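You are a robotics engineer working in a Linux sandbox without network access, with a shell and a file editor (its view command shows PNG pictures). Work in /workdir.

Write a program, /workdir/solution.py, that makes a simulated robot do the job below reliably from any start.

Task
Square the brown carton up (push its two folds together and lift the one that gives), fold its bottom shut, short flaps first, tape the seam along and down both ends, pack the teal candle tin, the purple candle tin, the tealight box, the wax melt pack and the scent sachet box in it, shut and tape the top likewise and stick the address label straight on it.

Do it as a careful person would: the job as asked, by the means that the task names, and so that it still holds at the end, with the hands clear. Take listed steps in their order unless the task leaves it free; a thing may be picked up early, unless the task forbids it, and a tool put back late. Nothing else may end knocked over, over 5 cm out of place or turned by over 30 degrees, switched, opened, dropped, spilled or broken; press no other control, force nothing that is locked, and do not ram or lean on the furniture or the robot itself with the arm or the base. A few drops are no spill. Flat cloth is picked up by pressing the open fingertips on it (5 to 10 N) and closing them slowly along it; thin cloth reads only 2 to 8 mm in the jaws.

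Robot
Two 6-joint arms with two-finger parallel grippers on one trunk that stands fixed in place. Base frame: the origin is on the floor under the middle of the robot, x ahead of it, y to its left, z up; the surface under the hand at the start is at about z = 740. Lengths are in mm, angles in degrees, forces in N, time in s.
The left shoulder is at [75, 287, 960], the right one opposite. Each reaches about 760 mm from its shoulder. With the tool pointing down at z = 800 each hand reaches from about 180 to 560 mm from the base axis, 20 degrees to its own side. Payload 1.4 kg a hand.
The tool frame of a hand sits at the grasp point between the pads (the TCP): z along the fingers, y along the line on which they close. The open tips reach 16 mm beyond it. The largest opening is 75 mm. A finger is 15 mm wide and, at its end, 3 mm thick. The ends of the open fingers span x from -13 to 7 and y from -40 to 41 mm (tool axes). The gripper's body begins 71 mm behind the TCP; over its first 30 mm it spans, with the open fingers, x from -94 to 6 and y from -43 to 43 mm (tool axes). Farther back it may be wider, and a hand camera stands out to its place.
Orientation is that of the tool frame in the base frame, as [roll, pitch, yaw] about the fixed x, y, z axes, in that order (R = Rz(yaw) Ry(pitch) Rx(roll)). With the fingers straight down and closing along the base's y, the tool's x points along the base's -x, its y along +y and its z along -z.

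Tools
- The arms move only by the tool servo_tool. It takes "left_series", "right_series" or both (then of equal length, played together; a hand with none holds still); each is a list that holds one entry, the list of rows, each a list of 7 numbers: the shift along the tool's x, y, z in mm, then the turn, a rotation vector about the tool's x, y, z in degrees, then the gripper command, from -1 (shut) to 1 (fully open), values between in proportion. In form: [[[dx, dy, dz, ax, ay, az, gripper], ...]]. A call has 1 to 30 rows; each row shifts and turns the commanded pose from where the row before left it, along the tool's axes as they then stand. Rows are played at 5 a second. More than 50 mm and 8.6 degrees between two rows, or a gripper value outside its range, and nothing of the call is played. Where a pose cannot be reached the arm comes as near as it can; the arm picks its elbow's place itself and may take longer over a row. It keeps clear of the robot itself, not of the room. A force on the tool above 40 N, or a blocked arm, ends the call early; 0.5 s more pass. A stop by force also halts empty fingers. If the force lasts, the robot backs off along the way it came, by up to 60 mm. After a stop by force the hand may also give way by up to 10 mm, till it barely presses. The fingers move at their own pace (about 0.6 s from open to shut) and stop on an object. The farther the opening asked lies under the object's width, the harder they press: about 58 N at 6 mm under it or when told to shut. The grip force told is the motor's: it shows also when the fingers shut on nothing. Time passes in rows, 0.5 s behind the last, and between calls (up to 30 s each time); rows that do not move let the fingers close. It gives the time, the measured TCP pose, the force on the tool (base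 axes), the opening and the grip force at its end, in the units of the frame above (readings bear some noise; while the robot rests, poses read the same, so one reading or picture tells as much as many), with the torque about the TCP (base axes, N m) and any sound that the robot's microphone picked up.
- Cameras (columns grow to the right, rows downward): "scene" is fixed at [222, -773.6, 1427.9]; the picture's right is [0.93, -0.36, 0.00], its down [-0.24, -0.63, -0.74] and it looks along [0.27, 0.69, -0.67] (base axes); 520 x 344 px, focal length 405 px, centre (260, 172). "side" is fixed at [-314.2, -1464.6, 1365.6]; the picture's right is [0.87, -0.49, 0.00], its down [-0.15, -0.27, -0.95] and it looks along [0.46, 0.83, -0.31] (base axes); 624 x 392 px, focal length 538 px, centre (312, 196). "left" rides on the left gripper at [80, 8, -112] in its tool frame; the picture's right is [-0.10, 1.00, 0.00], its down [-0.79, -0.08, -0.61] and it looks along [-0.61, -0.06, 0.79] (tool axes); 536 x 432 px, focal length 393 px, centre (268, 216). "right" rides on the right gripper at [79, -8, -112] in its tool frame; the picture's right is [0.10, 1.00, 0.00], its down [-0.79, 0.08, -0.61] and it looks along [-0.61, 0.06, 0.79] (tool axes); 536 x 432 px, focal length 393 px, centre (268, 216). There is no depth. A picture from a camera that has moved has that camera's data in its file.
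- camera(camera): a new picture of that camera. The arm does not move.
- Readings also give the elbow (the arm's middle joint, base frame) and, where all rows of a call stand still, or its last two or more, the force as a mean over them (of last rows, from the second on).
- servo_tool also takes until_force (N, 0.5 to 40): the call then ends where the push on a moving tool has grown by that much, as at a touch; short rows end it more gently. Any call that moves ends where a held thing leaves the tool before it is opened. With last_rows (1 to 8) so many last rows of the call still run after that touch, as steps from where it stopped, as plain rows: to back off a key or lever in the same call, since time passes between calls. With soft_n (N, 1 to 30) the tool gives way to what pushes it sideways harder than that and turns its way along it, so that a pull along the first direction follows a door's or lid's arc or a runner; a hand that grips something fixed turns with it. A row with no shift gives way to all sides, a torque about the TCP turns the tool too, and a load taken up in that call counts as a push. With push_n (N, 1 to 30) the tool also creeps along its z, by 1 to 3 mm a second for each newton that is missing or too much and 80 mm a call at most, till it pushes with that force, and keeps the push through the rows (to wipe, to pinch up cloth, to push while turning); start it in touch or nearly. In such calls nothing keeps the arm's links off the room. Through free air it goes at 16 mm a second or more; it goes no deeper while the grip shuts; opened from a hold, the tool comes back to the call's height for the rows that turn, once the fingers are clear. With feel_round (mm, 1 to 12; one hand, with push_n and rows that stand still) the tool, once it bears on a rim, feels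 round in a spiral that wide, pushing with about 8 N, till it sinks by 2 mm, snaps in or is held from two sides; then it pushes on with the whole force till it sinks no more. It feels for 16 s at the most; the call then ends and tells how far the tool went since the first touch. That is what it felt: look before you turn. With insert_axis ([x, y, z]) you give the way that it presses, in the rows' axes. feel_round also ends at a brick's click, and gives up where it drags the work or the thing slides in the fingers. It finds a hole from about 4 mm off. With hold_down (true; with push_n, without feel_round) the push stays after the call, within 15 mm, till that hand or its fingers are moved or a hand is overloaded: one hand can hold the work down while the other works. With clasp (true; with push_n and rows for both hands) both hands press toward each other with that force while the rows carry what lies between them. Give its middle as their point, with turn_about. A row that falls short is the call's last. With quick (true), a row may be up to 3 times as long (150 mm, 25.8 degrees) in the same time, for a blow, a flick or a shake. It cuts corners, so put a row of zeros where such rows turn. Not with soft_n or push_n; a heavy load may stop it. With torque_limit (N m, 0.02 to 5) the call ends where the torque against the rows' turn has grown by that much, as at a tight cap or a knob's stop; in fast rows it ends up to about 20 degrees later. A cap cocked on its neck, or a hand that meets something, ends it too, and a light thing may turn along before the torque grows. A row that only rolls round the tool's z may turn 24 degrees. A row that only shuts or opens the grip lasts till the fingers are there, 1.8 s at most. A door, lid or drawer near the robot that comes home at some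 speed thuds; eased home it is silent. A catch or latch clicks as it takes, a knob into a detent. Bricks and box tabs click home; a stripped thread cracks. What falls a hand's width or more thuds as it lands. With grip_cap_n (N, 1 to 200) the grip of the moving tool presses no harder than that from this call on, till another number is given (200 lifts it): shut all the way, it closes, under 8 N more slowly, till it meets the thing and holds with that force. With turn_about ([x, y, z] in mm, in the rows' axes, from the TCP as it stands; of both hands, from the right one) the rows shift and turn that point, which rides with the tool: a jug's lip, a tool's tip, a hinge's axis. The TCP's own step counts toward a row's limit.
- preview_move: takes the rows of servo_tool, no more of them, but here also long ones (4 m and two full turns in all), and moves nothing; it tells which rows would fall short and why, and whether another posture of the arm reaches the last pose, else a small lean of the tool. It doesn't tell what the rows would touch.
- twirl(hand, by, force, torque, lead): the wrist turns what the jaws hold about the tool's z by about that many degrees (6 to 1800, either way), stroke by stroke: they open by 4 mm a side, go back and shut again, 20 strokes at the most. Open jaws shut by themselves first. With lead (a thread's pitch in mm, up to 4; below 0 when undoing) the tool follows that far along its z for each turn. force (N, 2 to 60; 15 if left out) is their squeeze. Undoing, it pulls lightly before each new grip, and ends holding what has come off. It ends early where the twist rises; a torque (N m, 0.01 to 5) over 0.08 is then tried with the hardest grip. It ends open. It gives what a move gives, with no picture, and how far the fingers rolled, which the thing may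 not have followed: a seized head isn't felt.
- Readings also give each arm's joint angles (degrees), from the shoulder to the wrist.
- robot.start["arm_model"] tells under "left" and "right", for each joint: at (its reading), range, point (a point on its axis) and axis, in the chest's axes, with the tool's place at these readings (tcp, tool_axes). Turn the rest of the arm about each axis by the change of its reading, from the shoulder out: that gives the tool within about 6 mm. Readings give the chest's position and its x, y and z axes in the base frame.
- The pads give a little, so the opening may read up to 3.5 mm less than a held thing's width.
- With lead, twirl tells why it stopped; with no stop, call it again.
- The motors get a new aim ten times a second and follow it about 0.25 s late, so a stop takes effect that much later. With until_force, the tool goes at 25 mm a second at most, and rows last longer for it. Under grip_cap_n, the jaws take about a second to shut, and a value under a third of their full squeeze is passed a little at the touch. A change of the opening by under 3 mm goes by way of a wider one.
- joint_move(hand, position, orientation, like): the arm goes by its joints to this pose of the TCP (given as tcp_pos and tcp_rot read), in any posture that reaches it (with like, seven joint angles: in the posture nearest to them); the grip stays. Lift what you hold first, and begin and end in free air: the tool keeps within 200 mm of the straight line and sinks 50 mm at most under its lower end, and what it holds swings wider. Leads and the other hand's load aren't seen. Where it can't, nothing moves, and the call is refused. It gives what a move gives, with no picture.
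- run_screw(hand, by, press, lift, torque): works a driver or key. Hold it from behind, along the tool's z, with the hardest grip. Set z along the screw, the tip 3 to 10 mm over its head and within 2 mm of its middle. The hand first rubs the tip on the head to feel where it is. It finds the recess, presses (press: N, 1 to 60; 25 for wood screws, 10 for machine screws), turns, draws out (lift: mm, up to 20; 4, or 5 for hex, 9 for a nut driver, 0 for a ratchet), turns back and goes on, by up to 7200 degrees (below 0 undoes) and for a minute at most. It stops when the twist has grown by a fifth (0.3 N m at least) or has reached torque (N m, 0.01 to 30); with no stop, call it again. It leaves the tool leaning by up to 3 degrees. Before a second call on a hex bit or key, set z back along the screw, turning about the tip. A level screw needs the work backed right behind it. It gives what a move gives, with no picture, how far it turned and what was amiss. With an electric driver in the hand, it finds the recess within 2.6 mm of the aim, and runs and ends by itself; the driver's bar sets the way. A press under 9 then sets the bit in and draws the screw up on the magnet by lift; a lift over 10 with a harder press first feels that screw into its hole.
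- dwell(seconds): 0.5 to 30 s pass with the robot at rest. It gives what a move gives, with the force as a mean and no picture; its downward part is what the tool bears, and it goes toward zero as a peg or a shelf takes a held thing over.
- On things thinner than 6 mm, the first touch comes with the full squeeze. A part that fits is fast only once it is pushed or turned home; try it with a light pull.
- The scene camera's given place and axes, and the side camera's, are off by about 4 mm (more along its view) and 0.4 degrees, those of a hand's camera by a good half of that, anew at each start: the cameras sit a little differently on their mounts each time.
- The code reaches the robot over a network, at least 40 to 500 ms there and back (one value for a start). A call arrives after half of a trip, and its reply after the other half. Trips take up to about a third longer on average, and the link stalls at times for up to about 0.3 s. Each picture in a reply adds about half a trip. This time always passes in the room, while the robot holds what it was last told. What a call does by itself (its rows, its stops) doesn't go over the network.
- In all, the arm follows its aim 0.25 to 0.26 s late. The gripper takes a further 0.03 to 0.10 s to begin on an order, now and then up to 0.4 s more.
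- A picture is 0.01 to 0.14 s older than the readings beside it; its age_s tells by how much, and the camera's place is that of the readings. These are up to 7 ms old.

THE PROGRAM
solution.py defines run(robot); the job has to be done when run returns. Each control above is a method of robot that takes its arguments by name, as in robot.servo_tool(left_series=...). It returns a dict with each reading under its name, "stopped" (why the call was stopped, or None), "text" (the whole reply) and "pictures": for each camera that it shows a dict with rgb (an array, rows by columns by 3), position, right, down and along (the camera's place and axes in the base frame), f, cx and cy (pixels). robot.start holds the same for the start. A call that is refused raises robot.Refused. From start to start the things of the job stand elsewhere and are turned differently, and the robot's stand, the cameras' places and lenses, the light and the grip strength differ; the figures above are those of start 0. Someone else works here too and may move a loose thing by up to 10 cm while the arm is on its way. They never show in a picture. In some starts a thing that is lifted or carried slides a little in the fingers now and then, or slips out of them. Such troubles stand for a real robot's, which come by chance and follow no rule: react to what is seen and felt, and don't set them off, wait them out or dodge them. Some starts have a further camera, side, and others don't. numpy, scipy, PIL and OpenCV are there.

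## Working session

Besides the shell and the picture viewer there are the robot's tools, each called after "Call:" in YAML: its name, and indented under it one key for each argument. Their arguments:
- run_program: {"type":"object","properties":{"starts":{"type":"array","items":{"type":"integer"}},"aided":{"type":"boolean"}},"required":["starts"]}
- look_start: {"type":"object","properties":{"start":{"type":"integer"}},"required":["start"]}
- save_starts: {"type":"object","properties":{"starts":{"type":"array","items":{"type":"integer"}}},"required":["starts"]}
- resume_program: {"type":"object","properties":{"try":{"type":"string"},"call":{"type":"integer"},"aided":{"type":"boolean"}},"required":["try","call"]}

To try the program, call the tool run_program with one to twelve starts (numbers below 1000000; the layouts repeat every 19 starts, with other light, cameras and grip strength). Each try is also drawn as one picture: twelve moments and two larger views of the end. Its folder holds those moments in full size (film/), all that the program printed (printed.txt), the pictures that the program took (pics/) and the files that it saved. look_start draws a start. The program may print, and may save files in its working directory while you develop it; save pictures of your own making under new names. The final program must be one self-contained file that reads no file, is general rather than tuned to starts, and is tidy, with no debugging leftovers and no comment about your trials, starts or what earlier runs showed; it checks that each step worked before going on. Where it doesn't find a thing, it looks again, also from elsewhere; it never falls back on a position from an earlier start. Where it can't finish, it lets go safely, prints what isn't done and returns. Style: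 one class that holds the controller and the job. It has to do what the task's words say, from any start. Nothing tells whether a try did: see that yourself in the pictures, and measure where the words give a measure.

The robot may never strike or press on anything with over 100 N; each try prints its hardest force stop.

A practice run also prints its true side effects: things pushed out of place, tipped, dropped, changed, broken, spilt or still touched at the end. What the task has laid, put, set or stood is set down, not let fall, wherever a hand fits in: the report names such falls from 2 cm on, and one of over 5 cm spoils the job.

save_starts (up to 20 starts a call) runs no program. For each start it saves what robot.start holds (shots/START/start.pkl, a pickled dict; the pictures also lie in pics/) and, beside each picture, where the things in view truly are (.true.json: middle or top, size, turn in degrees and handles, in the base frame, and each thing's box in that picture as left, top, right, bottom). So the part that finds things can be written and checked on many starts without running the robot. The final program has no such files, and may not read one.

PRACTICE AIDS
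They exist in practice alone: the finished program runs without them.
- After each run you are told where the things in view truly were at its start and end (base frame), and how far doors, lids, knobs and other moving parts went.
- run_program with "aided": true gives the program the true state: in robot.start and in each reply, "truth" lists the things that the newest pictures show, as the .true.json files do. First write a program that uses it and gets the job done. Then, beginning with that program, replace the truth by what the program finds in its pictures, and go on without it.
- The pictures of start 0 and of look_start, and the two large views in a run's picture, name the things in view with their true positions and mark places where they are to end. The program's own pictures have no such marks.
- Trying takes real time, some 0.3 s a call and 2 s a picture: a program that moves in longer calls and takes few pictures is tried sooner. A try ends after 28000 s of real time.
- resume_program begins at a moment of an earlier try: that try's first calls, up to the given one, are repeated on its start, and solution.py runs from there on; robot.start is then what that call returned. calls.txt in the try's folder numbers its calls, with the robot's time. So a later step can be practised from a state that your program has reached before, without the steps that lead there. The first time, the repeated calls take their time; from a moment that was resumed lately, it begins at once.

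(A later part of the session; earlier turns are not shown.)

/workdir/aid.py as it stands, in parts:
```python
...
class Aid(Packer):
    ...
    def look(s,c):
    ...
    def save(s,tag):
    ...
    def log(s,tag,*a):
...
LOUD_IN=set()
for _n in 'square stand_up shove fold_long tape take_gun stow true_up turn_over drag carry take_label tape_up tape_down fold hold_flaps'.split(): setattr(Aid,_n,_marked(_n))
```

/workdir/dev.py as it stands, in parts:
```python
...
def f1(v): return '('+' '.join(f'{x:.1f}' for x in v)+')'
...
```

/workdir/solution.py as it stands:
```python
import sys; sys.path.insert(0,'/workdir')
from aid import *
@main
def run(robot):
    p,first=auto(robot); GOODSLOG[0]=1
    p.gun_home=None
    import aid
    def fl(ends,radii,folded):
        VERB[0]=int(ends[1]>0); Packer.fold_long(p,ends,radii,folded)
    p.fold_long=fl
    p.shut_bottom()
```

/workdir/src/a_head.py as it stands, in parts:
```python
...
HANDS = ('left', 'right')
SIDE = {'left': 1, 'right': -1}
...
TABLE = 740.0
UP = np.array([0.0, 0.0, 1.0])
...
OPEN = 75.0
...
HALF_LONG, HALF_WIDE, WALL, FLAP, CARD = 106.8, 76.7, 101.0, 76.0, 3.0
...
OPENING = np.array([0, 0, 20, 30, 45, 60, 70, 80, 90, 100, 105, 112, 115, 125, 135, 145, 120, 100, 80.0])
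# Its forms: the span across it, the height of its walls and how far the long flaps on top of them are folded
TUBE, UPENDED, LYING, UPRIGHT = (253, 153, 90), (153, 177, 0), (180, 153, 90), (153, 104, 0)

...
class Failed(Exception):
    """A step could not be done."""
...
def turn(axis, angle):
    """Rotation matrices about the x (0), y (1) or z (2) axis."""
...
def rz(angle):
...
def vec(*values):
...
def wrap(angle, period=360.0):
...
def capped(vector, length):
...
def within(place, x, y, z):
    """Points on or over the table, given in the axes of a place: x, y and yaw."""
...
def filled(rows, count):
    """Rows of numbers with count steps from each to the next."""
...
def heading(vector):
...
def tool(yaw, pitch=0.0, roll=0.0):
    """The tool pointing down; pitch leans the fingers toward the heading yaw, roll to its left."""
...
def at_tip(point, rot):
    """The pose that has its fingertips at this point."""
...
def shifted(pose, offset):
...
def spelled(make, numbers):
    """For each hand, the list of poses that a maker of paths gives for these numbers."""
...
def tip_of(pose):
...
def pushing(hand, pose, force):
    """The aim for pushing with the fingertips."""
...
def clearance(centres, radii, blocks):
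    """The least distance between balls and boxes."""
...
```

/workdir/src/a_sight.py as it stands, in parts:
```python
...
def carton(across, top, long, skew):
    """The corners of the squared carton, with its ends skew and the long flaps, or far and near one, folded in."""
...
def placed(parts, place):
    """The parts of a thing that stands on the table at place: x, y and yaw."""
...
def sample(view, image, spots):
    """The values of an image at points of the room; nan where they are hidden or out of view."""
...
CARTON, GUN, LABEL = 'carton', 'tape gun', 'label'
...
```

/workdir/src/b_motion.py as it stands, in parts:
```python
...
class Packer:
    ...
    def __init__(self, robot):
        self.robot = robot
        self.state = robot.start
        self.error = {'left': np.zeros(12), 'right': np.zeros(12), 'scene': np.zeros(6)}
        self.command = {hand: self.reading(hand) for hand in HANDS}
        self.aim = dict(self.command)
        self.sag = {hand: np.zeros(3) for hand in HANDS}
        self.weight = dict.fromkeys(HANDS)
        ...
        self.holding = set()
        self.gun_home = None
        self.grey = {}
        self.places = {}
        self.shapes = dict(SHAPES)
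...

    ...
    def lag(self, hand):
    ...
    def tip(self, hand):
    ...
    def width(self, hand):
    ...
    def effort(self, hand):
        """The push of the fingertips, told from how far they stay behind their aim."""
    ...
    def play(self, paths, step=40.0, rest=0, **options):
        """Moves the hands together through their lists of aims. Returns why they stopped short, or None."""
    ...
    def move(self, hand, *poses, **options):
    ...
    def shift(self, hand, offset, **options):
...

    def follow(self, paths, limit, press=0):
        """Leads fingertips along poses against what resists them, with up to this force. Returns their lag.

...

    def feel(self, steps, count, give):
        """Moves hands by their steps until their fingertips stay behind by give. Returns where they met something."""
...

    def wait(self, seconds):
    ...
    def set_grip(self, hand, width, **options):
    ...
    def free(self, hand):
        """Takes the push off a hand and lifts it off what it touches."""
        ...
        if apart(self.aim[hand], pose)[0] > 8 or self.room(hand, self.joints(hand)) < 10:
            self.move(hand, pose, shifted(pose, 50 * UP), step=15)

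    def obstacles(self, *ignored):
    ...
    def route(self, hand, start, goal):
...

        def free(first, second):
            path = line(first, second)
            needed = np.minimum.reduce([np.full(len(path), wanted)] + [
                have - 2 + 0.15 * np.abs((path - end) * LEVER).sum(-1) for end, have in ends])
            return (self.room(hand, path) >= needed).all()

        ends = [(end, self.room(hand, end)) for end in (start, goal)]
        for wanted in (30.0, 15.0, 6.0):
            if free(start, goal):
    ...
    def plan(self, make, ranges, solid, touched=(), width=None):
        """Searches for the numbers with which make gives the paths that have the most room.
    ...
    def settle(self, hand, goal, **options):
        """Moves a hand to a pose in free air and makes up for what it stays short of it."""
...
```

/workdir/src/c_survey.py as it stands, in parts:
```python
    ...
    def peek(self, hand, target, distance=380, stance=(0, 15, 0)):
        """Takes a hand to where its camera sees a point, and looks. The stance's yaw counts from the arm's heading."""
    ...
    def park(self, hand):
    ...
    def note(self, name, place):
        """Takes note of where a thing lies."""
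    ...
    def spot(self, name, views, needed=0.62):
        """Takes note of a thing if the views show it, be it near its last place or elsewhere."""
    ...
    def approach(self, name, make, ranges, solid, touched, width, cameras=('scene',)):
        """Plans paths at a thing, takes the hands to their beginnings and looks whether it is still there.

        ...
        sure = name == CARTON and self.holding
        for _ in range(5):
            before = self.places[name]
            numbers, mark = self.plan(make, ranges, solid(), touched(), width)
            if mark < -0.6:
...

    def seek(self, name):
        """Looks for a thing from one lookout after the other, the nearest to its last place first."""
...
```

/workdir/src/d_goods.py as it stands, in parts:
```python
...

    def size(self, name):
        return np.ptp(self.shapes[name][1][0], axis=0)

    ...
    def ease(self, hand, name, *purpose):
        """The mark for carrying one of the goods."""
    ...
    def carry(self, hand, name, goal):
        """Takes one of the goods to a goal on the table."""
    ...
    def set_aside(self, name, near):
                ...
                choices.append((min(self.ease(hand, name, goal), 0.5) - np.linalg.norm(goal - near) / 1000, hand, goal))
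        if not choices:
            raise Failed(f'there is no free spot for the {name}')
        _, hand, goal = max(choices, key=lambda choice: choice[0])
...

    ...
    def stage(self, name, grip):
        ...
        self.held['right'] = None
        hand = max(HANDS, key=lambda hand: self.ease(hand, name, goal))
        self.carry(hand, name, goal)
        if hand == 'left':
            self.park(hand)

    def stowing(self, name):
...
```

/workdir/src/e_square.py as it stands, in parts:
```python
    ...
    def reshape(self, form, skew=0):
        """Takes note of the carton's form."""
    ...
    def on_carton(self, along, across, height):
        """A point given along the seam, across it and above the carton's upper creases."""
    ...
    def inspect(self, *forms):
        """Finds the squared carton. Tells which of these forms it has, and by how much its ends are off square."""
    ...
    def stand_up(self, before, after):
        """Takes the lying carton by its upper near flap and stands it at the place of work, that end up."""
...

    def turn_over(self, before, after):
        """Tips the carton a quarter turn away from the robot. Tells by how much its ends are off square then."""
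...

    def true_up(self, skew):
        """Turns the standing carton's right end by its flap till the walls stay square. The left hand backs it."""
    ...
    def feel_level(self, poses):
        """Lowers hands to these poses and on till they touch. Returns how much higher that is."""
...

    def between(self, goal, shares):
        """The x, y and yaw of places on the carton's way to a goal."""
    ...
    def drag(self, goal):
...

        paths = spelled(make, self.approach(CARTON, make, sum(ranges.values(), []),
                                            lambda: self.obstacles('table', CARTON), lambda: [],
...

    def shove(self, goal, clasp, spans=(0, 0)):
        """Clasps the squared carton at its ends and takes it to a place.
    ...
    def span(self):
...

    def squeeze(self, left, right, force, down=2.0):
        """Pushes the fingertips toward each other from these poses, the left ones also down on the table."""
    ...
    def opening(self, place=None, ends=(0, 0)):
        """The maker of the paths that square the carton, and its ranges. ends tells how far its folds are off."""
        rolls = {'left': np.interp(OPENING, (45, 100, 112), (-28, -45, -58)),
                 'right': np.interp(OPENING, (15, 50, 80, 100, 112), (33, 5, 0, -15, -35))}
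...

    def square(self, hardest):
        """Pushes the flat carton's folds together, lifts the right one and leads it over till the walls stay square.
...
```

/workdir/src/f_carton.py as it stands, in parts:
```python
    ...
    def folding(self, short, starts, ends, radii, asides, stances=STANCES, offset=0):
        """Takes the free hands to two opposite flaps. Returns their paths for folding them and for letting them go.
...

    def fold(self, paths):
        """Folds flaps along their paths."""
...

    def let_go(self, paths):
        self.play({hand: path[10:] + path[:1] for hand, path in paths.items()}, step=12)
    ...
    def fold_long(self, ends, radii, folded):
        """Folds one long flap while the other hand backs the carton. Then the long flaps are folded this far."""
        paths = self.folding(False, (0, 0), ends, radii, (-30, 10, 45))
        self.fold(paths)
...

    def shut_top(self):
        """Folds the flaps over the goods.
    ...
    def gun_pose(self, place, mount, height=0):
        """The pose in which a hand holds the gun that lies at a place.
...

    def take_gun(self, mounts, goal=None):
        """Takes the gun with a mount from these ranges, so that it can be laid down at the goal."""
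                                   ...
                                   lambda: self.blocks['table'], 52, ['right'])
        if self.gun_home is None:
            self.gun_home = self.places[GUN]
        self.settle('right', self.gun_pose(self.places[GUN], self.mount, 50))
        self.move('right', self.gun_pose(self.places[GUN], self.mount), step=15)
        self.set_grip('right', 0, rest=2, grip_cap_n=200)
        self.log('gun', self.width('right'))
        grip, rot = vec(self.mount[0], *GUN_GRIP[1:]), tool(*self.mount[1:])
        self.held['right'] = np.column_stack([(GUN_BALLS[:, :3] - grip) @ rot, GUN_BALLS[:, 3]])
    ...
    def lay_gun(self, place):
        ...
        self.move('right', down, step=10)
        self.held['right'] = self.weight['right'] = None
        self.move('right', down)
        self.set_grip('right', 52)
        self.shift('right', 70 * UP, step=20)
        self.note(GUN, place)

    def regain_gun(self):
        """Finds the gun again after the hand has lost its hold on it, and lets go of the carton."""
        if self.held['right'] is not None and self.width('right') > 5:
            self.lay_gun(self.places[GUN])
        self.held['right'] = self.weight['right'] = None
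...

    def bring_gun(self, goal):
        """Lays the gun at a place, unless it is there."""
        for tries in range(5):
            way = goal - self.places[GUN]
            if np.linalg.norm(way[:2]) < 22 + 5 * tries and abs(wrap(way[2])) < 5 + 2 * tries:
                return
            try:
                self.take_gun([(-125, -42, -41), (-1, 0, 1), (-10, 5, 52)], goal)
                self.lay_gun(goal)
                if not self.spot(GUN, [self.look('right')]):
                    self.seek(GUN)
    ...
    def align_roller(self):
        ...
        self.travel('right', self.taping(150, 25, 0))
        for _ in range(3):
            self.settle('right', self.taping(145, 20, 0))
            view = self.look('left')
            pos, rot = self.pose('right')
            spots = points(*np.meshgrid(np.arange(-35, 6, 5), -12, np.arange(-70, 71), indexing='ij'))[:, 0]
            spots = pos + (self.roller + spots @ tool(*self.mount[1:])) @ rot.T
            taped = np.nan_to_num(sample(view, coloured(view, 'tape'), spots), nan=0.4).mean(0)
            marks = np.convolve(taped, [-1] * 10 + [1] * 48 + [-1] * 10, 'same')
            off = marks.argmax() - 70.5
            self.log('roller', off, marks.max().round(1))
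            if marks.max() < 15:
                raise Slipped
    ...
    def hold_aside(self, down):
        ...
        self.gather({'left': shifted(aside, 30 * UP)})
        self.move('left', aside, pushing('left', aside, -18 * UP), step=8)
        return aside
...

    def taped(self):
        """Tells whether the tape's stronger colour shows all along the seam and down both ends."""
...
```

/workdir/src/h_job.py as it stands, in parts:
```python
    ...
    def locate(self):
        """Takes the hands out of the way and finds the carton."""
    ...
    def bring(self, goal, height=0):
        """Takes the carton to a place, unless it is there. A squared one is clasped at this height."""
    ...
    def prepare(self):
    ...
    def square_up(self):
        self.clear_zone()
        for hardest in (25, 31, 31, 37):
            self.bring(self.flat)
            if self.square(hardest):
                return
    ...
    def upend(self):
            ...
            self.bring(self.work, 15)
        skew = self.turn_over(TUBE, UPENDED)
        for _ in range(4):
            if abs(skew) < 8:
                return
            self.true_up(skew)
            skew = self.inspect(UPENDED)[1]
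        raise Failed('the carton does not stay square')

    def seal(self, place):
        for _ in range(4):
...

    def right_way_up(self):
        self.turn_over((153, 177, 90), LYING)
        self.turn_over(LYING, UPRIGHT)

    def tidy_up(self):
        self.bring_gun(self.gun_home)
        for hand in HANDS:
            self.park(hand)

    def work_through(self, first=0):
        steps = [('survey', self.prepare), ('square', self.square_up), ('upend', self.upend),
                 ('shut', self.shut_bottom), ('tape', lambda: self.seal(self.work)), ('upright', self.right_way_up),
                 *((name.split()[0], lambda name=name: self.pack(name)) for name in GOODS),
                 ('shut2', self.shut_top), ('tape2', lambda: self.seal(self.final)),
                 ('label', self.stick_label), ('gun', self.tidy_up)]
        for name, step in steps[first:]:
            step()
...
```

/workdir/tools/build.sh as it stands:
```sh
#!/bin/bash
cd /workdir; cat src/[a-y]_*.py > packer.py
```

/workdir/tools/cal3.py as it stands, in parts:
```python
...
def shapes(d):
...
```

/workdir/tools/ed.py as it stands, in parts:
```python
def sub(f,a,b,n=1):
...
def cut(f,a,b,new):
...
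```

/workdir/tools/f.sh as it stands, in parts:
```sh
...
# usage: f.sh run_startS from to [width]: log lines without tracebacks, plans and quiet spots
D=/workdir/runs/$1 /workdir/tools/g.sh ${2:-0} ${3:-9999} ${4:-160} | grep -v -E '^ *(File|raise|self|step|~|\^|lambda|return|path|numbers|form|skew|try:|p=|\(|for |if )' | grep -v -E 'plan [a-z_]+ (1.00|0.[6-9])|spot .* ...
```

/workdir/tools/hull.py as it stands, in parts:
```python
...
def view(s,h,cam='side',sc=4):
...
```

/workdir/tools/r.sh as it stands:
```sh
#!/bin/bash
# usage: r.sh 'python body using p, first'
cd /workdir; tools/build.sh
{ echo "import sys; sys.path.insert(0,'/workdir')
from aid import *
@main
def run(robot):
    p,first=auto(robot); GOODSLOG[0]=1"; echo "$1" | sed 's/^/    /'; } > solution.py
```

```bash
cd /workdir; tail -32 runs/097_start6/log.txt | cut -c1-170
```

```text
from 091_start6/upend
202 plan folding 0.44 [  6. -55.  34.   0.  30.  33.   6.  33.  27.] 7.0s
205 spot carton (392 -154 -56) moved (-3 3 -1) 0.98 0.68 err (-5 -3 -0)
Traceback (most recent call last):
  File "/workdir/aid.py", line 78, in run
    try: f(robot)
         ~^^^^^^^
  File "solution.py", line 11, in run
    p.shut_bottom()
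    ~~~~~~~~~~~~~^^
  File "/workdir/packer.py", line 1758, in shut_bottom
    self.fold(paths)
    ~~~~~~~~~^^^^^^^
  File "/workdir/aid.py", line 158, in f
    if hasattr(s,'pic'): pickle.dump(s.fields(),open(f'{name}@{s.calls}.state','wb'))
                         ~~~~~~~~~~~^^^^^^^^^^^^^^^^^^^^^^^^^^^^^^^^^^^^^^^^^^^^^^^^^
AttributeError: Can't get local object 'run.<locals>.fl'
```

```bash
cd /workdir; tools/r.sh 'p.gun_home=None
LOUD_IN.add("fold_long")
p.shut_bottom()'
```

```text
(no output)
```

Call:
resume_program:
  try: "091_start6"
  call: 201
  aided: true

```text
start 6: the program ran to its end; ended at 510 s after 68 calls; force stops 0; side effects: none; picture: runs/098_start6/film.png
truly, at the start (base frame, mm): brown carton middle [358.0, -112.0, 742.0], turned -81.0 degrees; candle tin middle [275.0, 85.0, 759.0], turned -64.0 degrees; brown carton inside top [314.0, -119.0, 818.0], turned -81.0 degrees; candle tin middle [393.0, 316.0, 759.0], turned 105.0 degrees; tealight box middle [418.0, 120.0, 758.0], turned -86.0 degrees; wax melt pack middle [321.0, 178.0, 752.0], turned 166.0 degrees; scent sachet box middle [493.0, 245.0, 751.0], turned 130.0 degrees; address label middle [575.0, 28.0, 815.0], turned -72.0 degrees; brown carton left wall middle [354.0, -82.0, 748.0], turned to 2.0 degrees (shut 90.0, open 0.0); brown carton left bottom flap middle [270.0, -95.0, 748.0], turned to 0.0 degrees (shut 90.0, open 0.0); brown carton front bottom flap middle [270.0, -125.0, 742.0], turned to 0.0 degrees (shut 90.0, open 0.0); brown carton left top flap middle [438.0, -70.0, 748.0], turned to 0.0 degrees (shut 90.0, open 0.0); brown carton front top flap middle [446.0, -99.0, 742.0], turned to 0.0 degrees (shut 90.0, open 0.0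); brown carton back wall middle [380.0, -260.0, 751.0], turned to 178.0 degrees (shut 90.0, open 0.0); brown carton back bottom flap middle [293.0, -274.0, 751.0], turned to 0.0 degrees (shut 90.0, open 0.0); brown carton right wall middle [385.0, -290.0, 744.0], turned to 2.0 degrees (shut 90.0, open 0.0)
truly, at the end (base frame, mm): brown carton middle [329.0, -215.0, 866.0], turned -46.0 degrees; candle tin middle [275.0, 85.0, 759.0], turned -64.0 degrees; candle tin middle [393.0, 316.0, 759.0], turned 105.0 degrees; tealight box middle [437.0, 170.0, 758.0], turned -19.0 degrees; wax melt pack middle [321.0, 178.0, 752.0], turned 166.0 degrees; scent sachet box middle [493.0, 245.0, 751.0], turned 130.0 degrees; address label middle [575.0, 28.0, 815.0], turned -72.0 degrees; brown carton front bottom flap middle [341.0, -204.0, 951.0], turned to 26.0 degrees (shut 90.0, open 0.0); brown carton back bottom flap middle [422.0, -135.0, 940.0], turned to 52.8 degrees (shut 90.0, open 0.0); brown carton back wall middle [445.0, -114.0, 866.0], turned to 92.6 degrees (shut 90.0, open 0.0); brown carton left bottom flap middle [338.0, -116.0, 907.0], turned to 98.7 degrees (shut 90.0, open 0.0); brown carton right bottom flap middle [435.0, -214.0, 910.0], turned to 94.9 degrees (shut 90.0, open 0.0); brown carton left wall middle [313.0, -87.0, 866.0], turned to 87.4 degrees (shut 90.0, open 0.0); brown carton right wall middle [460.0, -242.0, 866.0], turned to 87.4 degrees (shut 90.0, open 0.0); brown carton back top flap middle [444.0, -115.0, 778.0], turned to 1.5 degrees (shut 90.0, open 0.0); brown carton front top flap middle [329.0, -215.0, 778.0], turned to 0.0 degrees (shut 90.0, open 0.0)
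truly, parts that move: brown carton left wall turns from 90 (shut) to 0 (open) degrees: 2 at the start, 2 to 90.7 on the way, 87.4 at the end; brown carton left bottom flap turns from 90 (shut) to 0 (open) degrees: 0 at the start, 0 to 162.8 on the way, 98.7 at the end; brown carton front bottom flap turns from 90 (shut) to 0 (open) degrees: 0 at the start, 0 to 71.7 on the way, 26 at the end; brown carton left top flap turns from 90 (shut) to 0 (open) degrees: 0 at the start, 0 to 0 on the way, 0 at the end; brown carton front top flap turns from 90 (shut) to 0 (open) degrees: 0 at the start, -0.6 to 2.2 on the way, 0 at the end; brown carton back wall turns from 90 (shut) to 0 (open) degrees: 178 at the start, 89.3 to 178 on the way, 92.6 at the end; brown carton back bottom flap turns from 90 (shut) to 0 (open) degrees: 0 at the start, -1.4 to 90.4 on the way, 52.8 at the end; brown carton right wall turns from 90 (shut) to 0 (open) degrees: 2 at the start, 2 to 90.7 on the way, 87.4 at the end
```

```bash
cd /workdir; tail -30 runs/098_start6/log.txt | cut -c1-170
```

```text
    243 L(396 -118 930)lag(-7.8 10.9 -15.9)(0 -0 6) R(315 -179 935)lag(5.6 3.1 4.8)(0 -1 0) C(336 -198 866)y-53t90 fbf=3 kbf=86 ktf=4 kw=93 lbf=99 lw=87 rbf=95 rw=87
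    244 L(399 -122 927)lag(-8.9 13.8 -21.4)(-0 0 6) R(316 -179 936)lag(4.6 2.5 4.3)(-2 -1 0) C(336 -197 866)y-53t90 fbf=3 kbf=90 ktf=4 kw=93 lbf=99 lw=87 rbf=95 rw=87
    245 L(400 -123 926)lag(-11.6 17.2 -25.1)(-2 2 8) R(315 -180 936)lag(3.8 2.5 3.5)(1 0 1) C(336 -197 866)y-53t90 kbf=90 ktf=4 kw=93 lbf=99 lw=87 rbf=95 rw=87
    246 L(399 -122 926)lag(-14.3 20.5 -28.4)(-2 1 7) R(315 -180 935)lag(2.9 3.0 3.2)(-2 0 -1) C(336 -197 866)y-53t90 kbf=90 ktf=4 kw=93 lbf=99 lw=87 rbf=95 rw=87
246 held 5 L(399 -122 926)(-2 1 7) R(315 -180 935)(-2 0 -1) C(336 -197 866)y-53t90 kbf=90 ktf=4 kw=93 lbf=99 lw=87 rbf=95 rw=87
    248 L(472 -69 1019)lag(-1.6 1.3 -2.4)(-2 1 0) R(292 -199 1018)lag(-2.6 1.0 -0.7)(-1 0 -3) C(334 -199 866)y-53t90 kbf=53 kw=93 lbf=99 lw=87 rbf=95 rw=87
248 let go L(472 -69 1019)(-2 1 0) R(292 -199 1018)(-1 0 -3) C(334 -199 866)y-53t90 kbf=53 kw=93 lbf=99 lw=87 rbf=95 rw=87
248 plan folding 1.00 [ 22.   1.  11. -56.  20.  36. -10.  11.  13.] 0.5s
    249 L(475 -73 1020)lag(-2.0 1.7 -2.8)(-5 1 -2) C(334 -199 866)y-53t90 kbf=53 kw=93 lbf=99 lw=87 rbf=95 rw=87
    250 R(292 -202 1016)lag(-0.2 0.4 1.0)(-0 -0 -1) C(334 -199 866)y-53t90 kbf=53 kw=93 lbf=99 lw=87 rbf=95 rw=87
251 spot carton (392 -159 -53) moved (-3 -5 1) 0.94 0.90 err (-5 -4 -0)
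    252 L(443 -92 907)lag(0.5 -1.5 4.0)(6 -1 -1) R(314 -190 971)lag(0.4 0.8 0.9)(-1 -1 -1) C(331 -202 867)y-52t90 kbf=53 kw=93 lbf=99 lw=87 rbf=95 rw=87
    253 L(448 -93 910)lag(-3.5 -2.4 4.6)(1 1 -1) R(320 -186 970)lag(2.7 3.9 2.6)(-2 -2 -2) C(333 -200 871)y-52t92 fbf=4 kbf=53 kw=93 lbf=99 lw=87 rbf=95 rw=87
    254 L(448 -91 910)lag(-7.4 -4.7 5.8)(5 0 0) R(328 -181 969)lag(5.9 8.1 3.3)(-4 -4 1) C(335 -203 884)y-51t97 fbf=8 kbf=53 kw=93 lbf=99 lw=87 rbf=95 rw=87
    255 L(447 -92 910)lag(-10.5 -5.9 6.9)(3 3 -3) R(328 -181 967)lag(8.4 11.5 5.4)(-3 -3 3) C(335 -203 883)y-51t96 fbf=10 kbf=53 kw=93 lbf=99 lw=87 rbf=95 rw=87
    256 L(448 -91 910)lag(-14.6 -7.6 8.3)(7 4 -1) R(335 -175 963)lag(12.4 15.8 7.5)(-7 -6 3) C(337 -202 881)y-51t96 fbf=19 kbf=53 ktf=3 kw=92 lbf=99 lw=88 rbf=95 rw=88
    257 L(447 -92 910)lag(-18.1 -8.4 9.6)(8 4 0) R(336 -175 964)lag(15.1 19.2 9.8)(-8 -5 1) C(337 -203 882)y-51t96 fbf=20 kbf=53 kw=92 lbf=99 lw=88 rbf=95 rw=88
    258 L(447 -92 910)lag(-21.1 -8.8 11.4)(2 7 -3) R(337 -174 966)lag(16.5 21.6 10.9)(-6 -5 1) C(336 -203 884)y-50t97 fbf=21 kbf=53 kw=93 lbf=99 lw=87 rbf=95 rw=87
    259 L(447 -92 910)lag(-23.9 -9.0 13.1)(7 4 -2) R(345 -166 960)lag(17.7 22.0 11.2)(-7 -6 3) C(336 -202 885)y-51t97 fbf=37 kbf=53 kw=93 lbf=99 lw=87 rbf=95 rw=87
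    260 L(446 -91 910)lag(-26.5 -10.0 14.8)(3 6 -2) R(348 -163 951)lag(21.7 23.7 12.7)(-8 -6 2) C(337 -202 881)y-50t96 fbf=49 kbf=53 kw=93 lbf=99 lw=87 rbf=95 rw=87
    261 L(443 -92 913)lag(-25.8 -9.6 13.9)(9 2 -2) R(354 -160 943)lag(24.2 25.3 13.0)(-7 -5 3) C(338 -202 867)y-49t90 fbf=56 kbf=53 kw=93 lbf=99 lw=87 rbf=95 rw=87
    262 L(436 -95 917)lag(-18.2 -6.7 9.1)(5 3 -2) R(371 -147 941)lag(12.8 16.2 6.0)(-5 -4 2) C(333 -208 866)y-49t90 fbf=72 kbf=53 kw=93 lbf=99 lw=87 rbf=95 rw=87
    263 L(431 -97 919)lag(-5.6 -2.9 1.7)(2 1 2) R(374 -144 940)lag(-0.1 5.8 -1.6)(-0 -0 3) C(328 -214 866)y-48t90 fbf=33 kbf=56 kw=93 lbf=99 lw=87 rbf=95 rw=87
    264 L(435 -97 913)lag(2.8 -0.2 0.2)(3 -1 1) R(365 -149 934)lag(-4.2 0.1 -3.1)(-1 -1 -1) C(326 -217 866)y-48t89 fbf=33 kbf=53 kw=93 lbf=99 lw=87 rbf=95 rw=87
    265 L(443 -93 909)lag(3.4 -0.6 2.2)(2 -0 -1) R(366 -151 927)lag(-8.1 -3.5 -9.1)(-2 -0 11) C(325 -218 866)y-47t90 fbf=33 kbf=53 kw=93 lbf=99 lw=87 rbf=95 rw=87
    266 L(445 -94 912)lag(2.2 -0.0 1.0)(-2 1 -1) R(367 -150 927)lag(-13.2 -7.4 -13.8)(-5 2 17) C(327 -217 866)y-47t90 fbf=34 kbf=53 kw=93 lbf=99 lw=87 rbf=95 rw=87
    267 L(443 -93 910)lag(2.8 -0.2 2.0)(3 -2 -1) R(368 -150 927)lag(-15.2 -9.0 -14.5)(-5 4 18) C(327 -217 866)y-47t90 fbf=34 kbf=53 kw=93 lbf=99 lw=87 rbf=95 rw=87
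267 held 10 L(443 -93 910)(3 -2 -1) R(368 -150 927)(-5 4 18) C(327 -217 866)y-47t90 fbf=34 kbf=53 kw=93 lbf=99 lw=87 rbf=95 rw=87
    269 L(468 -74 1014)lag(0.4 -0.6 2.7)(-1 1 -1) R(290 -209 1019)lag(-1.0 0.5 -2.2)(1 1 1) C(329 -215 866)y-46t90 fbf=26 kbf=53 kw=93 lbf=99 lw=87 rbf=95 rw=87
269 let go L(468 -74 1014)(-1 1 -1) R(290 -209 1019)(1 1 1) C(329 -215 866)y-46t90 fbf=26 kbf=53 kw=93 lbf=99 lw=87 rbf=95 rw=87
```

```bash
cd /workdir; cat > /tmp/e1.py <<'EOF'
import sys; sys.path.insert(0,'/workdir/tools')
from ed import *
B='src/b_motion.py'; E='src/e_square.py'; F='src/f_carton.py'; H='src/h_job.py'; A='src/a_head.py'; S='src/a_sight.py'; D='src/d_goods.py'; C='src/c_survey.py'
cut(B,'    def follow(','    def feel(','''    def follow(self, paths, limit, press=0, beside=None):
        """Leads fingertips along poses against what resists them, with up to this force. Returns their efforts.

        With press, they bear down with that force instead of keeping their height. beside has aims for another hand.
        """
        ways = vec(1, 1, not press)
        efforts = []
        for k, goals in enumerate(zip(*paths.values())):
            for _ in range(3):
                aims = {hand: [pushing(hand, goal, capped(ways * self.effort(hand), limit) - press * UP)]
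                        for hand, goal in zip(paths, goals)}
                self.play({**aims, **{hand: [path[k]] for hand, path in (beside or {}).items()}}, step=10)
                if all(np.linalg.norm(ways * (tip_of(goal) - self.tip(hand))) < 5 for hand, goal in zip(paths, goals)):
                    break
            efforts.append([self.effort(hand) for hand in paths])
        return np.array(efforts)

''')
sub(B,'have - 2 + 0.15 * np.abs','have - 2 + slope * np.abs')
sub(B,'for wanted in (30.0, 15.0, 6.0):','for wanted, slope in ((30, 0.15), (15, 0.15), (6, 0.15), (6, 0.05), (0, 0.015)):')
sub(B,'np.full(len(path), wanted)','np.full(len(path), float(wanted))')
sub(B,"shifted(pose, 50 * UP), step=15)","shifted(pose, 80 * UP), step=15)")

# squaring
sub(E,"(45, 100, 112), (-28, -45, -58))","(45, 100, 112), (-38, -45, -58))")
cut(E,'    def square(self, hardest):',None,'''    def prise(self, stop, fold, hardest, paths):
        """Squeezes the flat carton between these poses, lifts its right fold and leads that up along the paths.

        Tells whether the carton opened, or None if a fingertip slid off its fold.
        """
        along = rz(self.places[CARTON][2])[:, 0]

        def radius():
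            return np.linalg.norm(self.tip('right') - self.tip('left') - 2 * HALF_LONG * along)

        self.move('left', pushing('left', stop, -3 * UP))
        self.settle('right', shifted(fold, 7 * along))
        self.move('right', shifted(fold, -2 * along))
        self.squeeze(stop, fold, 4)
        seated = radius()
        lifted = shifted(fold, 25 * UP)
        rows = [(stop, fold, 7), *((stop, lifted, force) for force in (*range(7, hardest + 1, 3), 12)),
                *zip(paths['left'][2:5], paths['right'][2:5], (13, 11.5, 9))]
        for row in rows:
            self.squeeze(*row)
            if radius() < seated - 24:
                return None
        self.log('prised', round(radius() - seated), round(self.span() - seated - 2 * HALF_LONG))
        if self.span() < seated + 2 * HALF_LONG - 17:
            return True
        self.squeeze(stop, lifted, 6)
        self.squeeze(stop, fold, 3)
        self.play({'left': [shifted(stop, -3 * along)], 'right': [shifted(fold, 7 * along)]}, step=12)
        return False

    def square(self):
        """Pushes the flat carton's folds together, lifts the right one and leads it over till the walls stay square.

        The fingertips meet the folds with their edges, which lets the folds turn. The right fold gives most easily
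        when it is met just under its top. Returns whether the carton opened.
        """
        make, ranges = self.opening()
        numbers = self.approach(CARTON, make, ranges, lambda: self.obstacles('table', CARTON),
                                lambda: self.blocks['table'], 0)
        paths = spelled(make, numbers)
        place = self.places[CARTON]
        along = rz(place[2])[:, 0]
        levels = self.feel_level({hand: paths[hand][1] for hand in HANDS})
        self.log('levels', __import__('dev').f1(levels.values()))
        stop, fold = (shifted(paths[hand][1], levels[hand] * UP) for hand in HANDS)
        self.move('left', pushing('left', stop, -3 * UP))
        self.move('right', shifted(fold, 9 * UP), shifted(fold, 3.5 * UP))
        met = self.feel({'right': -5 * along}, 12, 5)
        opened = None
        if met:
            ends = (self.tip('left') - within(place, -184, 0, 0)) @ along, (met['right'] - within(place, 184, 0, 0)) @ along
            fold = shifted(fold, (met['right'] - tip_of(fold)) @ along * along)
            paths = spelled(self.opening(place, ends)[0], numbers)
            for height, hardest in ((self.seat, 22), (self.seat + 1.3, 25), (self.seat - 1.3, 31)):
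                opened = self.prise(stop, shifted(fold, height * UP), hardest, paths)
                self.log('opened', opened, height)
                if opened is not False:
                    break
        if not opened:
            self.seat += -1 if opened is None else 0.7
            self.play({hand: [shifted(self.pose(hand), (10 * -SIDE[hand]) * along + height * UP) for height in (5, 70)]
                       for hand in HANDS}, step=15)
            return False
        for k in range(5, 10):
            self.squeeze(paths['left'][k], paths['right'][k], np.interp(OPENING[k], (45, 70), (9, 5)), 3)
        for k in (10, 11):
            self.play({'left': [paths['left'][k]], 'right': [pushing('right', paths['right'][k], -2 * along - 2.5 * UP)]},
                      step=12)
        pos, rot = paths['left'][11]
        self.play({'left': [(pos - 52 * along + 15 * UP, rot), paths['left'][12]],
                   'right': [pushing('right', paths['right'][k], -along - 4 * UP) for k in (11, 12)]}, step=20)
        self.move('right', *[pushing('right', pose, -3 * UP) for pose in paths['right'][13:16]], step=10)
        self.log('over')
        self.wait(2)
        self.move('right', *paths['right'][16:], step=12)
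        self.shift('right', 40 * UP + 30 * along)
        self.log('squared')
        self.places[CARTON] = vec(*within(place, ends[0] - 60, 0, 0)[:2], place[2])
        self.reshape(TUBE)
        return True
''')
sub(E,'force, down=2.0)','force, down=6.0)')
sub(B,"        self.gun_home = None\n","        self.gun_home = None\n        self.seat = 5.3\n")
sub(H,'''        for hardest in (25, 31, 31, 37):
            self.bring(self.flat)
            if self.square(hardest):''','''        for _ in range(5):
            self.bring(self.flat)
            if self.square():''')

# sliding things
cut(E,'''        paths = spelled(make, self.approach(CARTON, make, sum(ranges.values(), []),''','    def shove(','''        self.slide(CARTON, make, sum(ranges.values(), []), OPEN if len(ranges) == 1 else 0, 12 / len(ranges))
        self.note(CARTON, goal)

''')
sub(E,'    def between(self',"""    def slide(self, name, make, ranges, width, press):
        \"\"\"Presses fingertips on a thing and draws it along. The paths begin and end over it.\"\"\"
        paths = spelled(make, self.approach(name, make, ranges, lambda: self.obstacles('table', name), lambda: [], width))
        levels = self.feel_level({hand: path[1] for hand, path in paths.items()})
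        self.follow({hand: [shifted(pose, levels[hand] * UP) for pose in path[2:-1]] for hand, path in paths.items()},
                    8, press)
        self.log('dragged', len(paths))
        self.play({hand: [shifted(self.pose(hand), 3 * UP), shifted(self.pose(hand), 15 * UP), path[-1]]
                   for hand, path in paths.items()}, step=15)

    def draw_in(self, hand, name):
        \"\"\"Draws a thing that lies too far out to be taken toward a hand's shoulder, as far as there is room.\"\"\"
        def top():
            part = placed(self.shapes[name][1], self.places[name])[0]
            return vec(*part.mean(0)[:2], part[:, 2].max())

        toward = heading(top() - vec(60, 300 * SIDE[hand], 0))
        ways = -80 * rz(toward + vec(0, 15, -15, 30, -30, 45, -45, 60, -60))[..., 0]
        passed = (top() * (1, 1, 0) + (TABLE + 15) * UP) + ways[:, None] * vec(0.4, 0.7, 1)[:, None]
        room = clearance(passed, self.radius(name), self.obstacles('table', name))
        way = ways[np.minimum(room, 10).argmax()]

        def make(yaw, pitch):
            tips = top() + np.outer(vec(0, 0, 0, 0.3, 0.65, 1, 1), way) + np.outer(vec(60, 0, 0, 0, 0, 0, 60), UP)
            return {hand: at_tip(tips, tool(yaw + np.zeros(7), pitch))}

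        self.slide(name, make, [(toward - 30, toward, toward + 30), (10, 35, 80)], 16, 8)
        self.note(name, self.places[name] + vec(*way[:2], 0))
        if not self.spot(name, [self.look(hand)]):
            self.seek(name)

    def between(self""")
sub(D,"        if not choices:\n","        if not choices:\n") 
sub(D,"""        hand = max(HANDS, key=lambda hand: self.ease(hand, name, goal))
        self.carry(hand, name, goal)
        if hand == 'left':
            self.park(hand)
""","""        mark, hand = max((self.ease(hand, name, goal), hand) for hand in HANDS)
        if mark < 0 and self.reach(name) > 500:
            hand = self.nearer(name)
            self.draw_in(hand, name)
        else:
            self.carry(hand, name, goal)
        if hand == 'left':
            self.park(hand)
""")
sub(D,"    def size(self","""    def nearer(self, name):
        return 'left' if self.places[name][1] > 0 else 'right'

    def reach(self, name):
        \"\"\"How far a thing lies from the nearer shoulder.\"\"\"
        return np.hypot(self.places[name][0] - 60, abs(self.places[name][1]) - 300)

    def size(self""")

# flaps
cut(F,'    def fold(self','    def let_go(','''    def fold(self, paths, backer=None):
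        """Folds flaps along their paths, or a long one while a hand backs the carton. Tells if they resisted throughout."""
        self.play({hand: path[1:3] for hand, path in paths.items()}, step=15)
        beside = {}
        if backer:
            inward = -SIDE[backer] * rz(self.places[CARTON][2])[:, 1]
            beside[backer] = [pushing(backer, pose, force * inward)
                              for pose, force in zip(paths[backer][3:11], (4, 5.5, 5.5, 4.5, 3, 1.5, 0, 0))]
        efforts = self.follow({hand: path[3:11] for hand, path in paths.items() if hand != backer}, 14, 0, beside)
        self.log('held', np.linalg.norm(efforts, axis=-1).T.round(1).tolist())
        return np.linalg.norm(efforts[2:], axis=-1).min() > 2.5

''')
cut(F,"        paths = self.folding(False, (0, 0), ends, radii, (-30, 10, 45))","    def shut_top(",'''        for _ in range(3):
            paths = self.folding(False, (0, 0), ends, radii, (-30, 10, 45))
            held = self.fold(paths, HANDS[ends.index(0)])
            self.wait(8 if held else 0.5)
            self.let_go(paths)
            if held:
                self.reshape((153, self.top, folded))
                return
        raise Failed('a long flap could not be folded')

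''')

# gun
sub(F,"""        self.move('right', self.gun_pose(self.places[GUN], self.mount), step=15)
        self.set_grip('right', 0, rest=2, grip_cap_n=200)
        self.log('gun', self.width('right'))
""","""        self.move('right', self.gun_pose(self.places[GUN], self.mount, 22), step=15)
        if self.lag('right')[2] < -4.5 or self.move('right', self.gun_pose(self.places[GUN], self.mount), until_force=15):
            raise Slipped
        self.set_grip('right', 0, rest=2, grip_cap_n=200)
        self.log('gun', self.width('right'))
        if self.state['stopped'] or abs(self.width('right') - 22) > 2.5:
            raise Slipped
""")
cut(F,"        self.held['right'] = self.weight['right'] = None\n        self.holding.clear()","    def bring_gun(",'''        self.held['right'] = self.weight['right'] = None
        self.set_grip('right', 52)
        if 'left' in self.holding:
            self.reshape((153, self.top, 50))
        self.holding.clear()
        for hand in HANDS:
            self.free(hand)
        self.seek(GUN)

''')
sub(F,"""            try:
                self.take_gun([(-125, -42, -41), (-1, 0, 1), (-10, 5, 52)], goal)
""","""            mounts = [(-125, -42, -41), (-1, 0, 1), (-10, 5, 52)]
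            if self.plan(self.handling(goal), mounts, self.obstacles('table', GUN), self.blocks['table'], 52)[1] < 0:
                mounts[1] = (-25, 0, 25)
                if self.reach(GUN) > 480:
                    self.draw_in('right', GUN)
                    continue
            try:
                self.take_gun(mounts, goal)
""")
sub(F,"for tries in range(5):\n            way = goal - self.places[GUN]","for tries in range(10):\n            way = goal - self.places[GUN]")
sub(F,"< 22 + 5 * tries and abs(wrap(way[2])) < 5 + 2 * tries","< 22 + 2 * tries and abs(wrap(way[2])) < 5 + tries")
cut(F,'    def take_gun(',"        if self.gun_home is None:",'''    def handling(self, goal):
        """The maker of the paths for taking the gun and for laying it down at a goal, if there is one."""
        def make(*mount):
            places = np.repeat([self.places[GUN], self.places[GUN] if goal is None else goal], 2, 0).T
            return {'right': self.gun_pose(places, mount, vec(70, 0, 0, 60))}

        return make

    def take_gun(self, mounts, goal=None):
        """Takes the gun with a mount from these ranges, so that it can be laid down at the goal."""
        self.mount = self.approach(GUN, self.handling(goal), mounts, lambda: self.obstacles('table', GUN),
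                                   lambda: self.blocks['table'], 52, ['right'])
''')
sub(F,"pushing('left', aside, -18 * UP)","pushing('left', aside, -12 * UP), pushing('left', aside, -25 * UP)")

# tipping
cut(H,'    def right_way_up(','    def tidy_up(','''    def right_way_up(self):
        """Tips the carton on its side and stands it on its taped bottom. It may swing on to that by itself."""
        form = SEALED
        for _ in range(6):
            if form == LYING:
                self.stand_up(LYING, UPRIGHT)
            else:
                self.bring(self.work, 0.55 * self.top)
                self.shove(self.work, (-55, 90), (SEALED[0], LYING[0]))
            form = self.inspect(LYING, SEALED)[0]
            if form == SEALED and self.contrasts()[0].mean() < 0.1:
                self.reshape(UPRIGHT)
                return
        raise Failed('the carton could not be stood on its bottom')

''')
sub(A,"TUBE, UPENDED, LYING, UPRIGHT = (253, 153, 90), (153, 177, 0), (180, 153, 90), (153, 104, 0)","TUBE, UPENDED, SEALED = (253, 153, 90), (153, 177, 0), (153, 179, 90)\nLYING, UPRIGHT = (180, 153, 90), (153, 104, 0)")
cut(E,'    def turn_over(','    def true_up(','')
cut(H,"        skew = self.turn_over(TUBE, UPENDED)","        for _ in range(4):\n            if abs(skew)",'''        for _ in range(4):
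            self.stand_up(TUBE, UPENDED)
            form, skew = self.inspect(UPENDED, TUBE)
            if form == UPENDED:
                break
        else:
            raise Failed('the carton could not be stood up')
''')
cut(F,'    def taped(self',None,'''    def contrasts(self, ends=False):
        """How much stronger the colour is where the tape belongs than beside it: along the top, and down the ends."""
        across, depths = np.arange(-57, 58, 3), np.arange(12, 37, 4)[:, None]
        left = self.peek('left', self.on_carton(-HALF_LONG * ends, 0, -20), 330, (0, 35, 0))
        self.park('left')
        scene = self.look('scene')
        parts = [(self.on_carton(np.arange(-90, 91, 15)[:, None], across, CARD), (scene, left))]
        if ends:
            right = self.peek('right', self.on_carton(HALF_LONG, 0, -20), 330, (100, 20, 0))
            parts += [(self.on_carton(HALF_LONG, across, -depths), (scene, right)),
                      (self.on_carton(-HALF_LONG, across, -depths), (left,))]
        contrasts = []
        for spots, views in parts:
            strengths = np.ma.masked_invalid([sample(view, view.hsv[..., 1], spots) for view in views])
            contrast = strengths[..., abs(across) < 16].mean(-1) - strengths[..., abs(across) > 35].mean(-1)
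            contrasts.append(contrast.max(0).filled(0.2))
        self.log('tape contrast', *[str(np.int32(100 * contrast)) for contrast in contrasts])
        return contrasts

    def taped(self):
        """Tells whether the tape shows all along the seam and down both ends."""
        self.locate()
        return np.concatenate(self.contrasts(True)).min() > 0.05
''')
EOF
python3 /tmp/e1.py; sed -i "s/ turn_over drag/ draw_in drag/" aid.py; tools/build.sh; cat tools/ed.py; cat > solution.py <<'EOF'
import sys; sys.path.insert(0,'/workdir')
from aid import *
@main
def run(robot):
    p=Aid(robot); GOODSLOG[0]=LABELLOG[0]=1
    p.prepare(); p.save('survey'); p.square_up(); p.save('square'); p.upend(); p.save('upend')
EOF
python3 -c "import packer"
```

```text
def sub(f,a,b,n=1):
    f='/workdir/src/'+f.removesuffix('.py')+'.py'; s=open(f).read(); assert s.count(a)==n,(f,a,s.count(a)); open(f,'w').write(s.replace(a,b))
def cut(f,a,b,new):
    "replaces from a up to (not including) b; b None: to the end"
    f='/workdir/src/'+f.removesuffix('.py')+'.py'; s=open(f).read(); assert s.count(a)==1,(f,a,s.count(a)); i=s.index(a); j=len(s) if b is None else s.index(b,i+1); open(f,'w').write(s[:i]+new+s[j:])
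Traceback (most recent call last):
  File "/tmp/e1.py", line 4, in <module>
    cut(B,'    def follow(','    def feel(','''    def follow(self, paths, limit, press=0, beside=None):
    ~~~^^^^^^^^^^^^^^^^^^^^^^^^^^^^^^^^^^^^^^^^^^^^^^^^^^^^^^^^^^^^^^^^^^^^^^^^^^^^^^^^^^^^^^^^^^^^^^^^^
            """Leads fingertips along poses against what resists them, with up to this force. Returns their efforts.
            ^^^^^^^^^^^^^^^^^^^^^^^^^^^^^^^^^^^^^^^^^^^^^^^^^^^^^^^^^^^^^^^^^^^^^^^^^^^^^^^^^^^^^^^^^^^^^^^^^^^^^^^^
    ...<14 lines>...
    
    
    ''')
    ^^^^
  File "/workdir/tools/ed.py", line 5, in cut
    f='/workdir/src/'+f.removesuffix('.py')+'.py'; s=open(f).read(); assert s.count(a)==1,(f,a,s.count(a)); i=s.index(a); j=len(s) if b is None else s.index(b,i+1); open(f,'w').write(s[:i]+new+s[j:])
                                                     ~~~~^^^
FileNotFoundError: [Errno 2] No such file or directory: '/workdir/src/src/b_motion.py'
```

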